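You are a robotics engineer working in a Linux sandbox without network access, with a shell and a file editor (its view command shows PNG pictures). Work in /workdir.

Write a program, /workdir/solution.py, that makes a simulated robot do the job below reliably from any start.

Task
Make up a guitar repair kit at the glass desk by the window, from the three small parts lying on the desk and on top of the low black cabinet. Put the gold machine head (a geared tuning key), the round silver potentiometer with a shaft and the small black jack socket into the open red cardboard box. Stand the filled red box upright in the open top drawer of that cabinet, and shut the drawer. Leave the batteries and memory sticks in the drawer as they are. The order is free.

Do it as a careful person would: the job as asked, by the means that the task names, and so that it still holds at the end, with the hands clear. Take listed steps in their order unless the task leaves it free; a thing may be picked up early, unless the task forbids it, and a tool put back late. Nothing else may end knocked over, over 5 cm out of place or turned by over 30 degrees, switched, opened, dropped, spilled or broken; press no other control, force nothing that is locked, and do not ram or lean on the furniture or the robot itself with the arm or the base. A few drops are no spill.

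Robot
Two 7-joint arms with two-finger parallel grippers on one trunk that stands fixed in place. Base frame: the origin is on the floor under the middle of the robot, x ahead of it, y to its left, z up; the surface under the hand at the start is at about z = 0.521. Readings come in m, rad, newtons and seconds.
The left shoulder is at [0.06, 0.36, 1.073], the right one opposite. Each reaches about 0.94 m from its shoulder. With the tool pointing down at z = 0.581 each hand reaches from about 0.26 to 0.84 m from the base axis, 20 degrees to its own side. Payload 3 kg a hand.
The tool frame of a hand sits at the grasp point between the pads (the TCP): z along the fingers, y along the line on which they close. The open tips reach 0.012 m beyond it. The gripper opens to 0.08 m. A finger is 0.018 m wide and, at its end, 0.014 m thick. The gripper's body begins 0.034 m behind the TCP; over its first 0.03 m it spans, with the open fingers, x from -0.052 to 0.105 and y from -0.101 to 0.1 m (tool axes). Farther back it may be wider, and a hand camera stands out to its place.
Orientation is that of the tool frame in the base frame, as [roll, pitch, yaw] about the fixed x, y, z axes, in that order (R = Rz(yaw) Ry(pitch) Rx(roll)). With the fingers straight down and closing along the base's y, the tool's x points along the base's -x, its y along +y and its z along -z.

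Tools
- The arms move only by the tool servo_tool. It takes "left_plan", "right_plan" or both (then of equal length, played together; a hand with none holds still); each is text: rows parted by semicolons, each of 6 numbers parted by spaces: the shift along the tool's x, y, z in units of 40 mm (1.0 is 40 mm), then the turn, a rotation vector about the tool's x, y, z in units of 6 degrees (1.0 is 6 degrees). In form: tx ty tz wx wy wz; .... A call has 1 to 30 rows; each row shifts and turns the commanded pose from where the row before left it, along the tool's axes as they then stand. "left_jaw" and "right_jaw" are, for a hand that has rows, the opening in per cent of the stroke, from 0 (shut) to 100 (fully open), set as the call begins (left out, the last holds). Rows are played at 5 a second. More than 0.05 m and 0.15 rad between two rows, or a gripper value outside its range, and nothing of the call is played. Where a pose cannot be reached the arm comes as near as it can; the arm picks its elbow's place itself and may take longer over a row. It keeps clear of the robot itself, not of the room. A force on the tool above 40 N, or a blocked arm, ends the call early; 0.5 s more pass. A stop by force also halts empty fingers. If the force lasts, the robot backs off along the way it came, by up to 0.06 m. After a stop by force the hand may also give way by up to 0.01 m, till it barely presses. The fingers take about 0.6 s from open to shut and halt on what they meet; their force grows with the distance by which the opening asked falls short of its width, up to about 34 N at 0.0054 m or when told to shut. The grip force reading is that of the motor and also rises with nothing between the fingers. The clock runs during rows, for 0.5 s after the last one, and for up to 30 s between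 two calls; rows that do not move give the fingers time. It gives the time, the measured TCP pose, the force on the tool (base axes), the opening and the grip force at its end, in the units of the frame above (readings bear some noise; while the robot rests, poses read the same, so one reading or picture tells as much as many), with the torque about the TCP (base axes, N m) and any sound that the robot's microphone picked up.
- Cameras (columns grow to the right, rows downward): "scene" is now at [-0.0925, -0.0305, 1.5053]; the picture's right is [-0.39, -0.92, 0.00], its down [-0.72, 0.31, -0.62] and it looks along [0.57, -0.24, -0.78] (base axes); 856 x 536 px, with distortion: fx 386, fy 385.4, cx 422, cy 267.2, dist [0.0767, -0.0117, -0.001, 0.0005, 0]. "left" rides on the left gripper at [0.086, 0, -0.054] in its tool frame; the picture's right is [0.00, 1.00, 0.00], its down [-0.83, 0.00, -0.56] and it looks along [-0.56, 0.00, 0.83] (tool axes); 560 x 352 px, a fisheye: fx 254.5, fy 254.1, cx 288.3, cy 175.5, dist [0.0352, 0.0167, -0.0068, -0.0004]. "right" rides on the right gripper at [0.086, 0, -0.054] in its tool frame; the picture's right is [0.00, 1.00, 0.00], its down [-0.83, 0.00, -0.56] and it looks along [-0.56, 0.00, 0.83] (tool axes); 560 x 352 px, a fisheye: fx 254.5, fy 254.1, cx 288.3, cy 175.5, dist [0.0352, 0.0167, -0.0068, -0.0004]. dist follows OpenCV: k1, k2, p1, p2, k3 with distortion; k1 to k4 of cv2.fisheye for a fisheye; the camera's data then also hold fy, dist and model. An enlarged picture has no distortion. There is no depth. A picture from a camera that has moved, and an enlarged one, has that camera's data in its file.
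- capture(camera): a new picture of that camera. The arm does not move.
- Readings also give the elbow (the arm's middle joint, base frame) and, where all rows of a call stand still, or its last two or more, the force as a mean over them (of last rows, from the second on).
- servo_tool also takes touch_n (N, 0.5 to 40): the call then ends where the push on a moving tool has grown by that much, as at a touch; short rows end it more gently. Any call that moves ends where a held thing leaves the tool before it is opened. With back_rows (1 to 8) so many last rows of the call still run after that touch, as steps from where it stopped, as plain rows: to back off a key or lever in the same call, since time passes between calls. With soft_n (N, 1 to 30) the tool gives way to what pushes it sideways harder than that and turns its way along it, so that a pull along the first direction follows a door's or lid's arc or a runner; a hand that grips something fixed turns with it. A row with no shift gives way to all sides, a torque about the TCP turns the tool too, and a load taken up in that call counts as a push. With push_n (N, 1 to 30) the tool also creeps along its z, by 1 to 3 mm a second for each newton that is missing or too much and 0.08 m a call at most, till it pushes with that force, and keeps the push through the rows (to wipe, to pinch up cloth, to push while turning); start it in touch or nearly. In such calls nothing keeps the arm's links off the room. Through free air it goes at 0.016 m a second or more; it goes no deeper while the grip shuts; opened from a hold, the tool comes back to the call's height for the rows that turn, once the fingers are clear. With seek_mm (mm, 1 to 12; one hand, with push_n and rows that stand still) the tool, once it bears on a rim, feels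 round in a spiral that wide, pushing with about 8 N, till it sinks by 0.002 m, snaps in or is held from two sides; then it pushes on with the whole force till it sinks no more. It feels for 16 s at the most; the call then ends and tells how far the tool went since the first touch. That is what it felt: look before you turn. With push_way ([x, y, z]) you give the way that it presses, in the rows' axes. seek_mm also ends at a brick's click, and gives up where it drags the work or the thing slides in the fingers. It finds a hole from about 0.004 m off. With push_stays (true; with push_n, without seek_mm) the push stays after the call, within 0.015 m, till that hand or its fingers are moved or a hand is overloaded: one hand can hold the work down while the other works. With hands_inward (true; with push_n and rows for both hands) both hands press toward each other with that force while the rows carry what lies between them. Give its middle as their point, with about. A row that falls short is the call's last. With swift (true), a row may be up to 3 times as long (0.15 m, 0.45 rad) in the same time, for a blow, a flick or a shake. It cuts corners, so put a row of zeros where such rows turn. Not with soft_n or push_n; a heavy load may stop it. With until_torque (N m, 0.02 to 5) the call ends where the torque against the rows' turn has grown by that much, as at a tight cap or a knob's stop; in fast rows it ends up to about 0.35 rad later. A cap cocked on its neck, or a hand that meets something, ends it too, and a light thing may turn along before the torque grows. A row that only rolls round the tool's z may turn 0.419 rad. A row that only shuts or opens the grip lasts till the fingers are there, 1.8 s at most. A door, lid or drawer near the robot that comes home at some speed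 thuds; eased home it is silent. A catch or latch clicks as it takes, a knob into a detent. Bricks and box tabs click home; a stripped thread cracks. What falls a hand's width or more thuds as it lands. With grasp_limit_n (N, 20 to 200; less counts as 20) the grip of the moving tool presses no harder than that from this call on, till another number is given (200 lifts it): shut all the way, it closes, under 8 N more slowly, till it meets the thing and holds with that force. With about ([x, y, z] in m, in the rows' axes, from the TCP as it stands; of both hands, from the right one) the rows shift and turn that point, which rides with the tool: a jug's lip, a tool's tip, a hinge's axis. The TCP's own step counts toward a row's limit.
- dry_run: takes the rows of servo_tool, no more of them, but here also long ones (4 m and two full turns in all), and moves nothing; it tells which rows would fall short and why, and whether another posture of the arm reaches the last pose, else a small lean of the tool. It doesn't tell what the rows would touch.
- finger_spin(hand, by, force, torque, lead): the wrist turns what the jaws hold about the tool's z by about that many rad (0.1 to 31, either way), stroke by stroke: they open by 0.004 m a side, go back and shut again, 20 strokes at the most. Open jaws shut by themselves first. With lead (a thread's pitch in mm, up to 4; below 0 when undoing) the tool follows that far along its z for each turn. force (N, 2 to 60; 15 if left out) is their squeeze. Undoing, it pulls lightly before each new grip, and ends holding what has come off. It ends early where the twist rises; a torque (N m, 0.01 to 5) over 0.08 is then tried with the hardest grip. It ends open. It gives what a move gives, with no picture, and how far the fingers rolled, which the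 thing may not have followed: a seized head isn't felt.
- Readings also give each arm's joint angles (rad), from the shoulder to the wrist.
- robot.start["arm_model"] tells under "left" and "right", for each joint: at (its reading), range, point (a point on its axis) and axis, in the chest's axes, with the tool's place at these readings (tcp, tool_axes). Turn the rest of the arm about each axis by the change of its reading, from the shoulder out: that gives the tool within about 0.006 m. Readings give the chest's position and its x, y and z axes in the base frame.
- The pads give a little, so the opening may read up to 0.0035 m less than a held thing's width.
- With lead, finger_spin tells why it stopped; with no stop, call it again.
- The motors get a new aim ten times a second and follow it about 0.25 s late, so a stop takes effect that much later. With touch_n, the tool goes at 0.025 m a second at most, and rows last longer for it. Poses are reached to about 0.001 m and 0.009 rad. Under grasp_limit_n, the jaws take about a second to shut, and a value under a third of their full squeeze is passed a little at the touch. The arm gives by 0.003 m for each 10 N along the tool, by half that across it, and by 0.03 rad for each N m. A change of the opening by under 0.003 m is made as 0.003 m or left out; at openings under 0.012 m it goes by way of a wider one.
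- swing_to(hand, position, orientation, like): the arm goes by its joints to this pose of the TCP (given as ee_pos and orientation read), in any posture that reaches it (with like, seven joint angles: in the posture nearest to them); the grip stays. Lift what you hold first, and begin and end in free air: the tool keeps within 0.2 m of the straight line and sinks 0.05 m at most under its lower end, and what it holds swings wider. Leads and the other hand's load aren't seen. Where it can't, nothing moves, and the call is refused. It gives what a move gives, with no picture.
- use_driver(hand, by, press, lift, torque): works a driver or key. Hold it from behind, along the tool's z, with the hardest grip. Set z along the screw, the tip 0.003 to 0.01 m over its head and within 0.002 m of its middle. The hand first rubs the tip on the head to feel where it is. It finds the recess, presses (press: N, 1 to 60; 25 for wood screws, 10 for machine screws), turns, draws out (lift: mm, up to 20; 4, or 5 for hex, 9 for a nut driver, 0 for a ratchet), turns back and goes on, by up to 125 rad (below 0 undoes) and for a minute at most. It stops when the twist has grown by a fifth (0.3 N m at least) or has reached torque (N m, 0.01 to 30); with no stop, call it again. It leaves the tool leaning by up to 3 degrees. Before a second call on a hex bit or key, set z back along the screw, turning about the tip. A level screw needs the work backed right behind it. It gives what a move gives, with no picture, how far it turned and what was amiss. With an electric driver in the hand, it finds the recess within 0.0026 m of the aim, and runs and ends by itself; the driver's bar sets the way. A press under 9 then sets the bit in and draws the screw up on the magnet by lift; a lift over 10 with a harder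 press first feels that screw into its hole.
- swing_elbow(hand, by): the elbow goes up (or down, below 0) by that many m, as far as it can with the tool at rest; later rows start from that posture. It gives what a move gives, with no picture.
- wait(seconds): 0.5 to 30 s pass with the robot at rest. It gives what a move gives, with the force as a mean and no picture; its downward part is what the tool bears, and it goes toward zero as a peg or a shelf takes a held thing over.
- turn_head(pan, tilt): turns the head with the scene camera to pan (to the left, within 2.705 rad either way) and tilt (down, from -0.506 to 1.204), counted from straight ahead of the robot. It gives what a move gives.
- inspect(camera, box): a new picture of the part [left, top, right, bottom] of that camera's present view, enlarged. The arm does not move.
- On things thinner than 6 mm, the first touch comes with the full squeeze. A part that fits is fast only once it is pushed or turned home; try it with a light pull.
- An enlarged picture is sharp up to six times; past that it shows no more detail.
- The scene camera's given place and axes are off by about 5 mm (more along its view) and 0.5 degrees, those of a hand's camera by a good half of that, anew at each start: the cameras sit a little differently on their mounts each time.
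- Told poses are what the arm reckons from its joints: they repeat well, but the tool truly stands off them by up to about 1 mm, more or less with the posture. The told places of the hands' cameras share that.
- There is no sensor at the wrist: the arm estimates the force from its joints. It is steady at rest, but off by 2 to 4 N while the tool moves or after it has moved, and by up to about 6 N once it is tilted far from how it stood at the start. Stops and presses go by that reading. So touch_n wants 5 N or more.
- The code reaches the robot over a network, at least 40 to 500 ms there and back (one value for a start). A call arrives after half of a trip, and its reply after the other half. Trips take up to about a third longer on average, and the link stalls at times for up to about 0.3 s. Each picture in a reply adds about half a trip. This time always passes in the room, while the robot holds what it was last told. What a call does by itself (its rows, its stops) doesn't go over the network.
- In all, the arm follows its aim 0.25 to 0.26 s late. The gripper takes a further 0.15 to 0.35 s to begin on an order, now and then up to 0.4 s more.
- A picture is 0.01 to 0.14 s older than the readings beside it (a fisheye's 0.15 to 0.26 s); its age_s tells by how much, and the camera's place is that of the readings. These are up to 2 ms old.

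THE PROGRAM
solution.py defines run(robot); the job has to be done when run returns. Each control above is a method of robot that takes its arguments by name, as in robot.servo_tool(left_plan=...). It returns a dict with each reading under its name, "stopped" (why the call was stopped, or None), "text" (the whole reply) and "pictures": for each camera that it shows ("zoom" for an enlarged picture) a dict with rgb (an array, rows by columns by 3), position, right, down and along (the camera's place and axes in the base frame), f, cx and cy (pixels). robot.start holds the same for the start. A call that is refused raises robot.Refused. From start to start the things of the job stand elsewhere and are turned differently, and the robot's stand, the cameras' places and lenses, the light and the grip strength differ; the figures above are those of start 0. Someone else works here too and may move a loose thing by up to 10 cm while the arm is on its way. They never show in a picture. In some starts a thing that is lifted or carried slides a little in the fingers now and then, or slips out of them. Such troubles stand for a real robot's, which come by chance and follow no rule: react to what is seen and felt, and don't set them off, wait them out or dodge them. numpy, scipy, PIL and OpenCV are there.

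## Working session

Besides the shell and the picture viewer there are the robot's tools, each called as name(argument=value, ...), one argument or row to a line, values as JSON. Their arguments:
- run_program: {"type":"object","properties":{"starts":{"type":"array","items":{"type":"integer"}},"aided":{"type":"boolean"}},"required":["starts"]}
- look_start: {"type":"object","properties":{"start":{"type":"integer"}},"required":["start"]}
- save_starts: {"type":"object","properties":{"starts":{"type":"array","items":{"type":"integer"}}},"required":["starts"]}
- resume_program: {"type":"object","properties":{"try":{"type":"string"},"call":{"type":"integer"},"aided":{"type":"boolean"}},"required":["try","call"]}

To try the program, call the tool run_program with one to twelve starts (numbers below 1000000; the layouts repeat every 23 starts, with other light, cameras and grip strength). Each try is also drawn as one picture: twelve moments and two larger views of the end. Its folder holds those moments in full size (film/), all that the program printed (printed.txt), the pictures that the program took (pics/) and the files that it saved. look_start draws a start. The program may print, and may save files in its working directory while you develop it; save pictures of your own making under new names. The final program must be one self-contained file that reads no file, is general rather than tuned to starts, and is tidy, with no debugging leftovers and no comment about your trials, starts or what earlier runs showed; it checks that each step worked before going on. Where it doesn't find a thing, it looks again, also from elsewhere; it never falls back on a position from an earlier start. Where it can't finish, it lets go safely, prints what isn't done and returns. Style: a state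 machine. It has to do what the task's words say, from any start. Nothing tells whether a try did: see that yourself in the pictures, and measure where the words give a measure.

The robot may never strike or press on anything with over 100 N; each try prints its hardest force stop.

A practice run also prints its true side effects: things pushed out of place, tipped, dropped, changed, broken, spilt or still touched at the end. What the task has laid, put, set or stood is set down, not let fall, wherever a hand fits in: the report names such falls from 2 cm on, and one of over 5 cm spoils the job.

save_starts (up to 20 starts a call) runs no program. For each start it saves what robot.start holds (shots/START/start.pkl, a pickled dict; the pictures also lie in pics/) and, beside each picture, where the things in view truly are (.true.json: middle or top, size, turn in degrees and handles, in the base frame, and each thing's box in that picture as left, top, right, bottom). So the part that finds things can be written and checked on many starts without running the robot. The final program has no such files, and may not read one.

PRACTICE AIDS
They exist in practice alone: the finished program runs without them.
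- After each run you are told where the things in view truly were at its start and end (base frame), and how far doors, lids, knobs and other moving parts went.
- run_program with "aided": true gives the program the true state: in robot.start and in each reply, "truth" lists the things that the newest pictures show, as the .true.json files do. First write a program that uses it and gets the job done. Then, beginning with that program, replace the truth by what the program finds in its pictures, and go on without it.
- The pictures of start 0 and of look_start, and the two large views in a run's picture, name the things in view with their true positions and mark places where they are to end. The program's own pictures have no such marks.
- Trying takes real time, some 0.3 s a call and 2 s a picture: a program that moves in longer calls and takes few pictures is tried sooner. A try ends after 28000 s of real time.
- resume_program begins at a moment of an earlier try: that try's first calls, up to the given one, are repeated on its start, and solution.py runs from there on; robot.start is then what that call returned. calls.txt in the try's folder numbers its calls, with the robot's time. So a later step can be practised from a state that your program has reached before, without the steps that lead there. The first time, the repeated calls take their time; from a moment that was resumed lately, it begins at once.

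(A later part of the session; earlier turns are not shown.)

View /workdir/runs/020_start111/film.png

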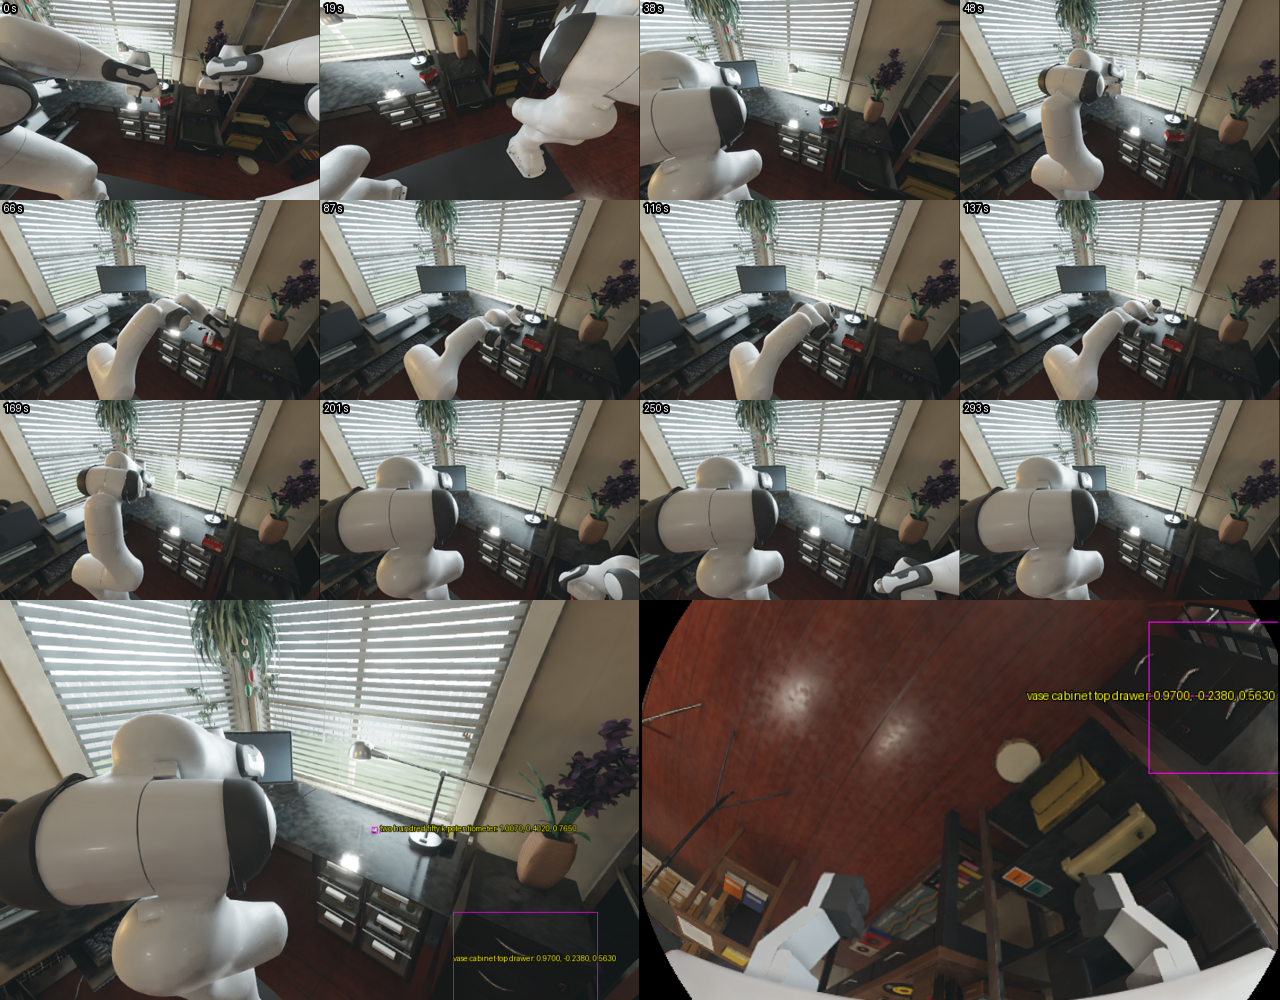

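```bash
cd /workdir/runs/020_start111; ls; cat printed.txt; ls pics | wc -l; cut -c1-170 calls.txt | sed -n 1,175p
```

```text
calls.txt
film
film.png
pics
printed.txt
solution.py
pick_part: the fingers missed the potentiometer
pick_part: the left hand has no grip on the potentiometer
pick_part: the left hand has no grip on the potentiometer
pick_part: the left hand has no grip on the potentiometer
pick_part: the left hand has no grip on the potentiometer
Not done: the potentiometer is not known to be in the box.
72
1 9.6 s swing_to
2 11.0 s swing_to
3 12.3 s swing_to
4 13.9 s swing_to
5 15.9 s swing_to
6 17.3 s swing_to
7 18.7 s turn_head
8 18.8 s capture
9 19.0 s inspect
10 20.8 s turn_head
11 20.9 s capture
12 21.0 s inspect
13 27.9 s inspect
14 31.0 s inspect
15 32.8 s turn_head
16 32.9 s capture
17 33.0 s inspect
18 37.4 s turn_head
19 37.5 s capture
20 37.7 s inspect
21 37.9 s inspect
22 39.5 s turn_head
23 39.5 s capture
24 39.7 s inspect
25 41.4 s turn_head
26 41.5 s capture
27 41.6 s inspect
28 43.6 s servo_tool
29 45.8 s swing_to
30 47.8 s swing_to
31 49.1 s swing_to
32 50.4 s swing_to
33 51.8 s swing_to
34 52.8 s wait
35 52.9 s capture
36 54.9 s servo_tool
37 58.8 s servo_tool
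38 61.2 s servo_tool
39 62.0 s servo_tool
40 63.2 s servo_tool
41 65.6 s servo_tool
42 67.7 s servo_tool
43 69.1 s wait
44 70.0 s servo_tool
45 72.2 s servo_tool
46 73.3 s wait
47 73.3 s capture
48 76.1 s servo_tool
49 78.4 s swing_to
50 79.5 s swing_to
51 80.5 s wait
52 80.6 s inspect
53 82.6 s servo_tool
54 86.9 s servo_tool
55 88.1 s servo_tool
56 89.4 s servo_tool
57 94.4 s servo_tool
58 95.5 s wait
59 95.5 s capture
60 96.5 s servo_tool
61 100.5 s servo_tool
62 101.7 s servo_tool
63 103.6 s servo_tool
64 104.7 s wait
65 104.8 s capture
66 107.5 s servo_tool
67 108.6 s swing_to
68 110.2 s swing_to
69 111.8 s swing_to
70 112.8 s wait
71 112.9 s inspect
72 116.0 s servo_tool
73 120.2 s servo_tool
74 121.5 s servo_tool
75 123.1 s servo_tool
76 123.9 s servo_tool
77 126.1 s servo_tool
78 126.9 s servo_tool
79 128.8 s swing_to
80 129.8 s wait
81 129.9 s capture
82 133.9 s servo_tool
83 135.1 s swing_to
84 136.2 s swing_to
85 137.3 s wait
86 137.3 s inspect
87 143.1 s servo_tool
88 144.0 s swing_to
89 145.2 s wait
90 145.2 s inspect
91 150.4 s servo_tool
92 151.2 s swing_to
93 152.3 s wait
94 152.4 s inspect
95 158.3 s servo_tool
96 159.2 s swing_to
97 160.3 s wait
98 160.3 s inspect
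99 165.2 s swing_to
100 166.5 s swing_to
101 168.6 s swing_to
102 170.0 s swing_to
103 172.1 s swing_to
104 173.7 s servo_tool
105 175.0 s swing_to
106 176.4 s swing_to
107 177.7 s swing_to
108 179.1 s swing_to
109 180.4 s swing_to
110 181.8 s swing_to
111 182.9 s wait
112 183.0 s capture
113 184.2 s servo_tool
114 188.0 s servo_tool
115 190.3 s servo_tool
116 191.1 s servo_tool
117 192.2 s servo_tool
118 193.3 s servo_tool
119 197.1 s servo_tool
120 200.7 s servo_tool
121 203.6 s servo_tool
122 204.9 s wait
123 205.9 s servo_tool
124 207.9 s servo_tool
125 208.9 s wait
126 209.0 s capture
127 210.1 s servo_tool
128 211.8 s swing_to
129 213.5 s swing_to
130 214.6 s wait
131 214.7 s capture
132 217.8 s servo_tool
133 219.3 s swing_to
134 220.8 s swing_to
135 221.9 s wait
136 221.9 s inspect
137 224.1 s servo_tool
138 228.5 s servo_tool
139 230.2 s servo_tool
140 231.4 s servo_tool
141 235.8 s servo_tool
142 236.9 s wait
143 236.9 s capture
144 238.0 s servo_tool
145 242.4 s servo_tool
146 243.6 s servo_tool
147 245.8 s servo_tool
148 246.8 s wait
149 246.9 s capture
150 248.2 s servo_tool
151 250.0 s swing_to
152 251.6 s swing_to
153 255.7 s servo_tool
154 260.5 s servo_tool
155 265.2 s servo_tool
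156 270.0 s servo_tool
157 274.2 s servo_tool
158 276.0 s servo_tool
159 277.4 s servo_tool
160 279.3 s servo_tool
161 280.8 s servo_tool
162 282.7 s swing_to
163 284.6 s swing_to
164 285.6 s wait
165 285.7 s capture
166 287.1 s swing_to
167 289.1 s swing_to
168 290.4 s swing_to
169 291.9 s swing_to
170 293.1 s swing_to
```

```bash
sed -n 420,900p /workdir/solution.py
```

```text
        for guess in (T for view in views for T in self.guesses(view, spot, span, rests)):
            poses = [self.polish(plan, guess, 3 * self.spacing) for plan in plans]
            scores = [self.likeness(plan, T) for plan, T in zip(plans, poses)]
            prior = TUMBLED_PRIOR if len(rests) > 1 and guess[2, 2] < 0.99 else 1.0
            found.append((prior * np.mean(scores), poses[np.argmax(scores)]))
        return max(found, key=lambda match: match[0])


def is_red(colours):
    return min(1.0, 0.4 + 3 * redness(colours).mean())


def is_gold(colours):
    return min(1.4, 0.3 + 2.5 * goldness(colours).mean())


def is_plain(colours):
    return min(1.0, 1.4 - goldness(colours).mean() - redness(colours).mean())


BOX_HEIGHT = 0.078
BOX = Shape("red box", [np.r_[block(-69.5, 69.5, -32, 32, 0, 46), block(-63.5, 63.5, -27, 27, 77, 78)]],
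            paint=is_red, spacing=0.003)
MACHINE_HEAD = Shape("machine head", [block(-8.6, 8.6, 3, 21, 0, 11), rod([0, 11.8, 5], [0, 11.8, 35.3], 2.9),
                                      rod([0, -12, 6], [0, 6, 6], 1.5), block(-8.3, 8.3, -20.5, -8.5, 4, 8.5)],
                     paint=is_gold)
POTENTIOMETER = Shape("potentiometer", [rod([0, 2.5, 0], [0, 2.5, 11.3], 11.6), block(-9.1, 9.1, -14.7, -4, 8.2, 10.5),
                                        rod([0, 2.5, 10], [0, 2.5, 18], 4.5), rod([0, 2.5, 11], [0, 2.5, 29.7], 3)],
                      paint=is_plain)
JACK_SOCKET = Shape("jack socket", [block(-9, 9, -7.8, 16, 0, 15.3), rod([0, -16.2, 7.5], [0, 0, 7.5], 6.3)],
                    [([-7.8, y, 16.1], [7.8, y, 16.1]) for y in (11.2, 14.4, 5.0, 8.2, -3.1, 0.1)],
                    paint=is_plain)
PARTS = (JACK_SOCKET, POTENTIOMETER, MACHINE_HEAD)
SURE, LIKELY, TUMBLED_PRIOR = 0.18, 0.10, 0.8
Sighting = namedtuple("Sighting", "score pose thing")
score_of = attrgetter("score")


class Thing:
    """What is known of the box or of a part."""

    def __init__(self, shape):
        self.shape, self.name = shape, shape.name
        self.leeway = 0.04 if shape is BOX else 0.03
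        self.pose = None              # None while it is not known where it lies
        self.spot = None              # the point of the surface under its middle
        self.trace = None             # the last spot at which it surely was
        self.rests = shape.rests[:1]  # the ways in which it may be lying
        self.guess = None             # the best sighting that was too weak to trust
        self.empty_spots = []         # where it was taken to be, and was not
        self.failed_grips = []
        self.retakes = 0
        self.left_at_box = False      # it left the hand at the box's mouth
        self.packed = self.given_up = False

    def found_at(self, T):
        self.pose, self.guess = T, None
        self.spot = np.r_[apply(T, self.shape.middle)[:2], apply(T, self.shape.corners)[:, 2].min()]

    def confirmed_at(self, T):
        """It surely is here, and lies this way up."""
        self.found_at(T)
        self.trace, self.rests = self.spot, [max(self.shape.rests, key=lambda rest: rest[2, :3] @ T[2, :3])]

    def lose(self, tumbled):
        self.pose = None
        if tumbled and self.shape is not BOX:
            self.rests = self.shape.rests

    def obstacle(self):
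        return slab(*np.c_[self.shape.corners.min(0), self.shape.corners.max(0)].ravel(), self.pose)


# ---------------------------------------------------------------- arms

JAW_STROKE = 0.08
WRIST_BACK, WRIST_SIDE = 0.207, 0.088
STRETCH = 0.7187
FINGERTIP = 0.012
CARRY_GAP = 0.014
JOINT_EFFORT = np.array([1, 1, 0.8, 0.8, 0.4, 0.4, 0.25])
FINGER = np.r_[grid([-0.006, 0.006], [0.003, 0.011], [0.009], [0.003]),
               grid([-0.003, 0.003], [0.007], [0.002, -0.006], [0.007]),
               grid([-0.005, 0.005], [0.014], [-0.015], [0.006]),
               grid([-0.006, 0.006], [0.019], [-0.023, -0.031], [0.006])]
PALM = np.r_[grid([-0.012, 0.012], np.linspace(-0.093, 0.093, 17), [-0.043], [0.009]),
             grid([0], np.linspace(-0.08, 0.08, 7), [-0.068, -0.095], [0.029]),
             grid([-0.045], [-0.012, 0.012], [-0.056, -0.078], [0.013]),
             [[0.092, 0, -0.06, 0.022], [0.065, 0, -0.075, 0.012], [0.04, 0, -0.088, 0.012],
              [0, 0, -0.14, 0.052], [0, -0.085, -0.12, 0.022], [0, 0.085, -0.12, 0.022],
              [0.04, -0.04, -0.135, 0.036], [0.04, 0.04, -0.135, 0.036]]]
PLATFORM = [slab(-0.6, 0.17, -0.48, 0.48, 0, 0.75), capsule([-0.2, 0, 0.7], [-0.17, 0, 1.5], 0.12)]


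def finger_balls(opening):
    """Balls (x, y, z, radius) that fill the fingers, in the tool frame."""
    finger = FINGER + [0, opening / 2, 0, 0]
    return np.r_[finger, finger * [1, -1, 1, 1]]


def hand_balls(opening):
    return np.r_[finger_balls(opening), PALM]


class Arm:
    """Kinematics and bulk of one arm."""

    def __init__(self, name, start):
        model = start["arm_model"][name]
        chest = pose(np.array(start["chest axes"]).T, start["chest position"])
        self.name, self.side = name, 1 if name == "left" else -1
        self.zero = np.array(model["at"])
        self.low, self.high = (np.array(model["range"]) + [0.06, -0.06]).T
        self.pivots = apply(chest, model["point"])
        self.axes = unit(np.array(model["axis"]) @ chest[:3, :3].T)
        self.tool = chest @ pose(Rotation.from_matrix(np.array(model["tool_axes"]).T).as_matrix(), model["tcp"])
        self.shoulder = self.pivots[0]
        shoulder, _, upper, elbow, wrist, _, flange = self.pivots
        fore = self.axes[4] * np.sign(self.axes[4] @ (wrist - elbow))
        bulge = -self.side * self.axes[5]
        forearm = ((0.38, 0, 0.07), (0.31, 0, 0.07), (0.24, 0, 0.07), (0.18, 0.04, 0.06), (0.12, 0.07, 0.05),
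                   (0.06, 0.08, 0.05), (0, 0.075, 0.06), (0, 0, 0.06))
        self.links = [
            (2, np.array([[*(shoulder + s * (upper - shoulder)), 0.075] for s in (0.5, 0.75, 1.0)]
                         + [[*(elbow + s * self.axes[3]), 0.07] for s in (-0.05, 0.05)])),
            (4, np.array([[*(wrist - back * fore + aside * bulge), radius] for back, aside, radius in forearm])),
            (5, np.array([[*(flange - s * self.tool[:3, 2]), 0.058] for s in (0.08, 0.14)]))]

    def motions(self, q):
        """The rigid motion of each link away from the model's posture."""
        T, out = np.eye(4), []
        for pivot, axis, angle in zip(self.pivots, self.axes, np.moveaxis(q - self.zero, -1, 0)):
            K = np.cross(np.eye(3), axis)
            R = np.eye(3) + np.sin(angle)[..., None, None] * K + (1 - np.cos(angle))[..., None, None] * (K @ K)
            T = T @ pose(R, pivot - R @ pivot)
            out.append(T)
        return out

    def forward(self, q):
        return self.motions(q)[-1] @ self.tool

    def balls(self, q, in_hand):
        motions = self.motions(q)
        return np.concatenate([carried(motions[i], balls) for i, balls in self.links]
                              + [carried(motions[-1] @ self.tool, in_hand)], -2)

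    def seed(self, targets):
        """Elbow-up postures from which to solve for the targets."""
        away = targets[:, :3, 3] - self.shoulder
        bearing = np.arctan2(away[:, 1], away[:, 0])
        q = np.tile([0.0, 0.4, 0.0, 1.7, 0.0, 0.8, 0.0], (len(targets), 1))
        q[:, 0] = -self.side * bearing
        roll = self.side * (np.arctan2(-targets[:, 0, 1], targets[:, 1, 1]) - bearing)
        middle = (self.low[6] + self.high[6]) / 2
        q[:, 6] = (roll - middle + np.pi) % (2 * np.pi) - np.pi + middle
        return np.clip(q, self.low, self.high)

    def solve(self, targets, q=None, rounds=60):
        """Joint angles for many tool poses, and whether each is reached."""
        tidy = 0.15 if q is None else 0.0
        q = self.seed(targets) if q is None else np.broadcast_to(q, (len(targets), 7)).copy()
        weight = np.array([1, 1, 1, 0.2, 0.2, 0.2])
        for i in range(rounds):
            motions = self.motions(q)
            T = motions[-1] @ self.tool
            spin = Rotation.from_matrix(targets[:, :3, :3] @ T[:, :3, :3].transpose(0, 2, 1)).as_rotvec()
            error = np.c_[targets[:, :3, 3] - T[:, :3, 3], spin] * weight
            miss = np.linalg.norm(error, axis=1)
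            if miss.max() < 2e-4 and not tidy:
                break
            axes = np.stack([M[:, :3, :3] @ a for M, a in zip(motions, self.axes)], 1)
            pivots = np.stack([apply(M, p[None])[:, 0] for M, p in zip(motions, self.pivots)], 1)
            J = (np.concatenate([np.cross(axes, T[:, None, :3, 3] - pivots), axes], 2) * weight).transpose(0, 2, 1)
            wish = -q * [0, 0, 1, 0, 0.3, 0, 0] * (tidy if i < rounds - 25 else 0)
            damping = (1e-5 + 0.05 * np.minimum(miss, 0.2))[:, None, None] * np.eye(6)
            for _ in range(2):
                rest = error[..., None] - J @ wish[..., None]
                step = wish + (J.transpose(0, 2, 1) @ np.linalg.solve(J @ J.transpose(0, 2, 1) + damping, rest))[..., 0]
                stuck = ((q <= self.low) & (step < 0)) | ((q >= self.high) & (step > 0))
                if not stuck.any():
                    break
                J, wish = J * ~stuck[:, None], wish * ~stuck
            step *= np.minimum(1, 0.4 / (np.abs(step).max(1, keepdims=True) + 1e-9))
            q = np.clip(q + step, self.low, self.high)
        return q, miss < 8e-4

    def shortfall(self, targets):
        """How far each pose lies beyond the stretched arm (below 0: within)."""
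        local = np.einsum("...ji,...j->...i", targets[..., :3, :3], self.shoulder - targets[..., :3, 3])
        local[..., 2] += WRIST_BACK
        local[..., :2] -= WRIST_SIDE * unit(local[..., :2])
        return np.linalg.norm(local, axis=-1) - STRETCH

    def round_shoulder(self, bearings, reach, rise):
        """Poses with the fingers down, on a level circle about the shoulder."""
        return pose(tool_axes(bearings), self.shoulder + turn(UP, bearings) @ [reach, 0, rise])

    def roll_left(self, q):
        """How far the wrist can still roll before it comes to an end."""
        return np.minimum(q[..., 6] - self.low[6], self.high[6] - q[..., 6])

    def skeleton(self, q):
        """The whole arm as an obstacle to the other one."""
        motions = self.motions(q)
        spine = [apply(motions[i], self.pivots[i]) for i in (0, 3, 4, 6)] + [self.forward(q)[:3, 3]]
        return [capsule(a, b, radius) for a, b, radius in zip(spine, spine[1:], (0.09, 0.1, 0.11, 0.11))]

    def workable(self, ways, in_hand, obstacles):
        """For many short ways of the tool: the posture in which each starts, and its least clearance."""
        first, least = np.zeros((len(ways), 7)), np.full(len(ways), -1.0)
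        near = np.flatnonzero((self.shortfall(ways) < 0).all(1))
        if len(near):
            q, least[near] = None, np.inf
            for i in range(ways.shape[1]):
                q, reached = self.solve(ways[near, i], q)
                room = clearance(self.balls(q, in_hand), obstacles)
                least[near] = np.minimum(least[near], np.where(reached & (self.roll_left(q) > 0.1), room, -1))
                first[near] = q if i == 0 else first[near]
        return first, least

    def track(self, poses, q):
        """The postures in which the arm follows the poses from posture q, or None if it can't."""
        path = [q]
        for T in poses:
            (q,), (reached,) = self.solve(T[None], q, 25)
            if not reached or np.abs(q - path[-1]).max() > 0.6 or self.roll_left(q) <= 0:
                return None
            path.append(q)

    def carriage(self, q, line, in_hand, obstacles, high):
        """Tool poses that take a load from posture q along a line, or None.

        The load goes just clear of what is under it; with `high` it also keeps to the level of the higher end.
        """
        start, goal = self.forward(q), line[-1]
        heights = (max if high else min)(start[2, 3], goal[2, 3]) + np.arange(0, 0.3, 0.006)
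        trials = shifted(line[:, None], (heights - line[:, 2, 3:])[..., None] * UP)
        room = np.minimum(clearance(carried(trials, in_hand), obstacles), CARRY_GAP - 0.002)
        least = ndimage.maximum_filter1d(heights[(room - 0.02 * heights).argmax(1)], 3)
        least = np.r_[start[2, 3], least, goal[2, 3]]
        arch = np.minimum(np.maximum.accumulate(least), np.maximum.accumulate(least[::-1])[::-1])
        stops = np.r_[start[None], line, goal[None]]
        stops[1:-1, 2, 3] = arch[1:-1]
        poses = np.vstack([between(A, B, 0.022, 0.11) for A, B in zip(stops, stops[1:])])
        path = self.track(poses, q)
        if path is None:
            return None
        room = clearance(self.balls(path, in_hand), obstacles)
        return poses if room.min() > min(0.002, room[0] - 0.002, room[-1] - 0.002) else None

    def route(self, start, goal, in_hand, obstacles):
        """Postures between which straight joint moves keep clear of the obstacles, or None."""
        ends = np.array([start, goal])
        tightest = clearance(self.balls(ends, in_hand), obstacles).min()
        margin = min(0.03, tightest - 0.2 * abs(tightest) - 0.001)
        bearings = np.radians(np.arange(-110, 111, 22))
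        rings = [self.round_shoulder(bearings, *at) for at in ((0.36, 0.03), (0.5, -0.05), (0.6, -0.14))]
        nodes = [ends, self.solve(np.vstack(rings))[0]]
        nodes[1][:, 6] = ends[:, 6].mean()
        for q, T in zip(ends, self.forward(ends)):
            inward = unit((self.shoulder - T[:3, 3]) * [1, 1, 0])
            steps = grid([0, 0.08, 0.16], [0, 0.07, -0.07], [0.01, 0.06, 0.14]) @ [inward, np.cross(UP, inward), UP]
            nodes.append(self.solve(shifted(T, steps), q)[0])
        nodes = np.vstack(nodes)
        usable = clearance(self.balls(nodes, in_hand), obstacles) >= margin
        cost = (np.linalg.norm((nodes[:, None] - nodes) * JOINT_EFFORT, axis=2) + 0.2) * np.outer(usable, usable)
        for _ in range(400):
            before, chain = dijkstra(cost, indices=1, return_predecessors=True)[1], [0]
            if before[0] < 0:
                return None
            while chain[-1] != 1:
                chain.append(before[chain[-1]])
            blocked = [(a, b) for a, b in zip(chain, chain[1:]) if clearance(self.balls(
                np.linspace(nodes[a], nodes[b], round(25 * cost[a, b])), in_hand), obstacles).min() < margin]
            if not blocked:
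                return nodes[chain]
            for a, b in blocked:
                cost[a, b] = cost[b, a] = 0
        return None


# ---------------------------------------------------------------- the room

# Room frame: on the floor under the middle of the cabinet's front edge, x toward the window, y to the left.
DESK_Z, CABINET_Z, DRAWER_Z, FRONT_Z = 0.750, 0.690, 0.521, 0.666
DESK_TOP = (-0.133, 0.452, 0.224, 1.185)
CABINET_TOP = (0.0, 0.441, -0.179, 0.179)
ROOM_EDGES = np.array([[[x0, y0, z], [x1, y1, z]] for x0, y0, x1, y1, z in (
    (0, -0.179, 0, 0.179, CABINET_Z), (0, 0.179, 0.44, 0.179, CABINET_Z), (0, -0.179, 0.40, -0.179, CABINET_Z),
    (0.441, 0.04, 0.441, 0.179, CABINET_Z), (-0.133, 0.224, 0.35, 0.224, DESK_Z), (0.452, 0.5, 0.452, 1.1, DESK_Z),
    (-0.133, 0.224, -0.133, 0.66, DESK_Z), (-0.133, 0.66, -0.133, 1.1, DESK_Z),
    (-0.2, 0.156, -0.01, 0.156, 0.648), (-0.2, -0.156, -0.01, -0.156, 0.648))])
DRAWER_EDGES = np.array([[[x, -0.17, FRONT_Z], [x, 0.17, FRONT_Z]] for x in (0.002, 0.02)]
                        + [[[0.002, y, 0.5], [0.002, y, FRONT_Z]] for y in (-0.174, 0.174)]
                        + [[[0.02, y, 0.648], [0.36, y, 0.648]] for y in (-0.156, 0.156)])
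TILE = 0.18


def dotted(lines):
    """Points along straight lines, and the direction at each."""
    runs = [np.linspace(a, b, round(np.linalg.norm(b - a) / 0.008)) for a, b in lines]
    return np.vstack(runs), np.vstack([np.tile(unit(run[-1] - run[0]), (len(run), 1)) for run in runs])


class Room:
    """Where the furniture stands, and how far the drawer is open."""

    def __init__(self, views):
        self.frame, self.lead = self.register(views)
        self.refine(views, 0.02)
        self.opening = self.measure_drawer(views)

    @staticmethod
    def register(views):
        """The room frame whose level edges fit the views best, and by how much it beats all others."""
        cell, radius, fields = 0.005, 1.6, {}
        for z in set(ROOM_EDGES[:, 0, 2]):
            plans = [Plan(view, [0, 0, z], radius, cell) for view in views]
            fields[z] = smooth(np.float32(sum(plan.edges for plan in plans) * min(1, 3 / len(views))), 1.0)
        points, n = plans[0].points * [1, 1, 0], plans[0].half
        guesses = []
        for heading in np.radians(np.arange(-180, 180, 1.5)):
            spin = cv2.getRotationMatrix2D((n, n), math.degrees(heading), 1)
            facing = np.float32([math.cos(2 * heading), math.sin(2 * heading)])
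            turned = {z: cv2.warpAffine(field @ facing, spin, points.shape[:2]) for z, field in fields.items()}
            score = np.where(points[..., 0] > 0, 0, np.float32(-9))
            for a, b in ROOM_EDGES:
                size = np.maximum(1, np.abs(b - a)[:2] / cell).astype(int)
                line = cv2.blur(turned[a[2]], tuple(size)) * (1 if size[1] > size[0] else -1)
                score += np.roll(np.minimum(line, 0.6), -np.round((a + b)[1::-1] / 2 / cell).astype(int), (0, 1))
            best = np.unravel_index(score.argmax(), score.shape)
            guesses.append((score[best], level(heading, turn(UP, heading) @ points[best])))
        score, frame = max(guesses, key=lambda guess: guess[0])
        return frame, score - max(s for s, T in guesses if np.abs(T - frame).max() > 0.08)

    def refine(self, views, span):
        points, along = dotted(ROOM_EDGES)
        for scale, blur in ((1, 2.0), (0.4, 1.2), (0.15, 0.8)):
            poses = nudged(self.frame, scale * moves_within(span, span, 1.5 * span))
            self.frame = poses[sum(view.support(poses, points, along, blur).sum(1) for view in views).argmax()]

    def measure_drawer(self, views, felt=None):
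        """The opening that fits the views best; one near the `felt` opening counts for more."""
        points, along = dotted(DRAWER_EDGES)
        openings = np.arange(0, 0.36, 0.002)
        poses = self.frame @ pose(p=openings[:, None] * [-1, 0, 0])
        support = sum(view.support(poses, points, along, 0.8) for view in views) - 0.04 * len(views)
        scores = (support * (points[:, 0] - openings[:, None] < 0.003)).sum(1)
        if felt is not None:
            scores[np.abs(openings - felt) < 0.02] *= 1.6
        return float(openings[scores.argmax()])

    def local(self, points):
        return apply(np.linalg.inv(self.frame), points)

    def surfaces(self):
        """Bounds and height of every surface on which a thing may lie."""
        return [(DESK_TOP, DESK_Z), (CABINET_TOP, CABINET_Z), ((0.02 - self.opening, 0.0, -0.149, 0.149), DRAWER_Z)]

    def inset(self, points, height):
        """How far the points lie inside the bounds of the surface at about this height."""
        bounds = min(self.surfaces(), key=lambda surface: abs(surface[1] - height))[0]
        x, y = np.moveaxis(self.local(points)[..., :2], -1, 0)
        return np.min([x - bounds[0], bounds[1] - x, y - bounds[2], bounds[3] - y], 0)

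    def lanes(self, start, goal):
        """Straight and bowed lines of poses from start to goal, first those that keep best over the surfaces."""
        line = between(start, goal, 0.018, 0.1)
        aside = min(gap(start, goal), 0.4) * unit(np.cross((goal - start)[:3, 3], UP))
        arc = np.sin(np.pi * np.arange(1, len(line) + 1) / len(line))[:, None] * aside
        lines = [shifted(line, bow * arc) for bow in (0, 0.12, -0.12, 0.25, -0.25, 0.4, -0.4)]

        def risk(poses):
            points = poses[:, :3, 3]
            inset = np.max([self.inset(points, z) for _, z in self.surfaces()], 0)
            return np.linalg.norm(np.diff(points, axis=0), axis=1) @ (1 + 4 * np.exp(-inset[1:] / 0.04))

        return sorted(lines, key=risk)

    def under(self, point):
        """The spot below a point on the nearest surface."""
        return np.r_[point[:2], max((z for _, z in self.surfaces()), key=lambda z: self.inset(point, z))]

    @property
    def tile(self):
        """Half the side of the square along the base's axes that covers a tile."""
        return TILE * np.abs(self.frame[:2, 0]).sum()

    def tiles(self):
        """Spots whose surroundings cover the surfaces between them."""
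        spots = [grid(*(low + (np.arange(n) + 0.5) * (high - low) / n for low, high in (bounds[:2], bounds[2:])
                        for n in [math.ceil((high - low) / (2 * TILE))]), [z]) for bounds, z in self.surfaces()]
        return apply(self.frame, np.vstack(spots))

    def fixtures(self):
        """What stands on and beside the surfaces."""
        F = self.frame
        lamp = [slab(0.2, 0.3, 0.352, 0.452, 0.7, 0.775, F, 0.022),
                capsule([0.25, 0.402, 0.78], [0.25, 0.402, 1.13], 0.015, F),
                capsule([0.25, 0.09, 1.095], [0.25, 0.75, 1.16], 0.018, F),
                capsule([0.25, 0.78, 1.15], [0.25, 0.84, 1.15], 0.07, F)]
        tape_dispenser = [slab(0.25, 0.42, 0.27, 0.34, 0.7, 0.84, F)]
        vase = [slab(0.31, 0.365, -0.052, 0.002, 0.69, 0.8, F, 0.02),
                slab(0.298, 0.376, -0.064, 0.014, 0.77, 0.93, F, 0.02),
                capsule([0.335, -0.03, 1.07], [0.335, -0.03, 1.3], 0.13, F)]
        shelf = [slab(0.028, 0.066, -0.277, -0.236, 0, 1.6, F),
                 slab(0.028, 0.5, -1.2, -0.236, 0, 0.815, F),
                 slab(0.028, 0.5, -1.2, -0.27, 0, 1.6, F)]
        wall_and_screen = [slab(0.46, 1.0, -2, 2, 0, 2.5, F), slab(-0.6, 0.5, 1.3, 2.0, 0, 1.5, F)]
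        return lamp + tape_dispenser + vase + shelf + wall_and_screen

    def furniture(self):
        """The desk, the cabinet and the desk's side wing."""
        return [slab(*bounds, 0, top, self.frame)
                for bounds, top in ((DESK_TOP, DESK_Z), (CABINET_TOP, CABINET_Z), ((-0.9, 0.46, 1.05, 2.0), 0.77))]

    def drawer(self, opening=None):
        """Front, handle, walls and floor of the drawer."""
        F = self.frame @ pose(p=[-(self.opening if opening is None else opening), 0, 0])
        return [slab(0.002, 0.02, -0.174, 0.174, 0.498, FRONT_Z, F), slab(-0.025, 0.002, -0.05, 0.07, 0.615, 0.635, F),
                slab(0.02, 0.4, 0.149, 0.162, 0.5, 0.648, F), slab(0.02, 0.4, -0.162, -0.149, 0.5, 0.648, F),
                slab(0.02, 0.4, -0.15, 0.15, 0.5, DRAWER_Z, F), slab(0.28, 0.4, -0.15, 0.15, 0.5, DRAWER_Z + 0.025, F)]


# ---------------------------------------------------------------- the robot

class Setback(Exception):
    """A step did not work out; the job goes on from a fresh look."""


class Machine:
    """The robot with its latest readings, its cameras and its two hands."""

    def __init__(self, robot):
        self.robot, self.now = robot, robot.start
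        self.hands = [Hand(self, name) for name in ("left", "right")]
        self.head = View(robot.start["pictures"]["scene"])

    def act(self, tool, **arguments):
        """Make a call that gives readings; returns why it was stopped, if it was."""
        self.now = getattr(self.robot, tool)(**arguments)
        return self.now["stopped"]

    def unveiled(self, picture):
        """A view in which the robot's own arms are marked as hiding what is behind them."""
        shoulders = [[*hand.shoulder - drop * UP, 0.115] for hand in self.hands for drop in (0, 0.15)]
        arms = [hand.balls(hand.joints, hand.bulk()) for hand in self.hands]
        return View(picture).mask(np.vstack([shoulders, *arms]))

    def capture(self, camera):
        return self.unveiled(self.robot.capture(camera=camera)["pictures"][camera])

    def turn_head(self, pan, tilt):
        self.act("turn_head", pan=float(np.clip(pan, -2.7, 2.7)), tilt=float(np.clip(tilt, -0.5, 1.2)))
        self.head = self.capture("scene")
        return self.head

    def picture_of(self, centre, radius, hand=None):
        """The sharpest view of a ball in the room, from a hand or else from the head."""
        if hand:
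            self.act("wait", seconds=0.5)
        elif unit(centre - self.head.eye) @ self.head.axes[2] < 0.92:
            x, y, z = centre - self.head.eye
            self.turn_head(math.atan2(y, x), math.atan2(-z, math.hypot(x, y)))
        name, lens = (hand.name, hand.camera()) if hand else ("scene", self.head)
        uv = lens.project(centre + grid([-1, 0, 1], [-1, 0, 1], [-0.015, 0.045]) * [radius, radius, 1])
        low, high = np.clip([uv.min(0), uv.max(0)], 0, lens.size).round()
        if (high - low).min() < 12 or (high - low).max() > 0.6 * lens.size[0]:
            return self.capture(name)
        return self.unveiled(self.robot.inspect(camera=name, box=[int(v) for v in (*low, *high)])["pictures"]["zoom"])


class Hand(Arm):
    """One arm as it stands and moves."""

    def __init__(self, machine, name):
        super().__init__(name, machine.now)
        self.machine, self.load, self.way_out = machine, None, None
        self.lens = View(machine.now["pictures"][name]).moved(np.linalg.inv(self.pose))
```

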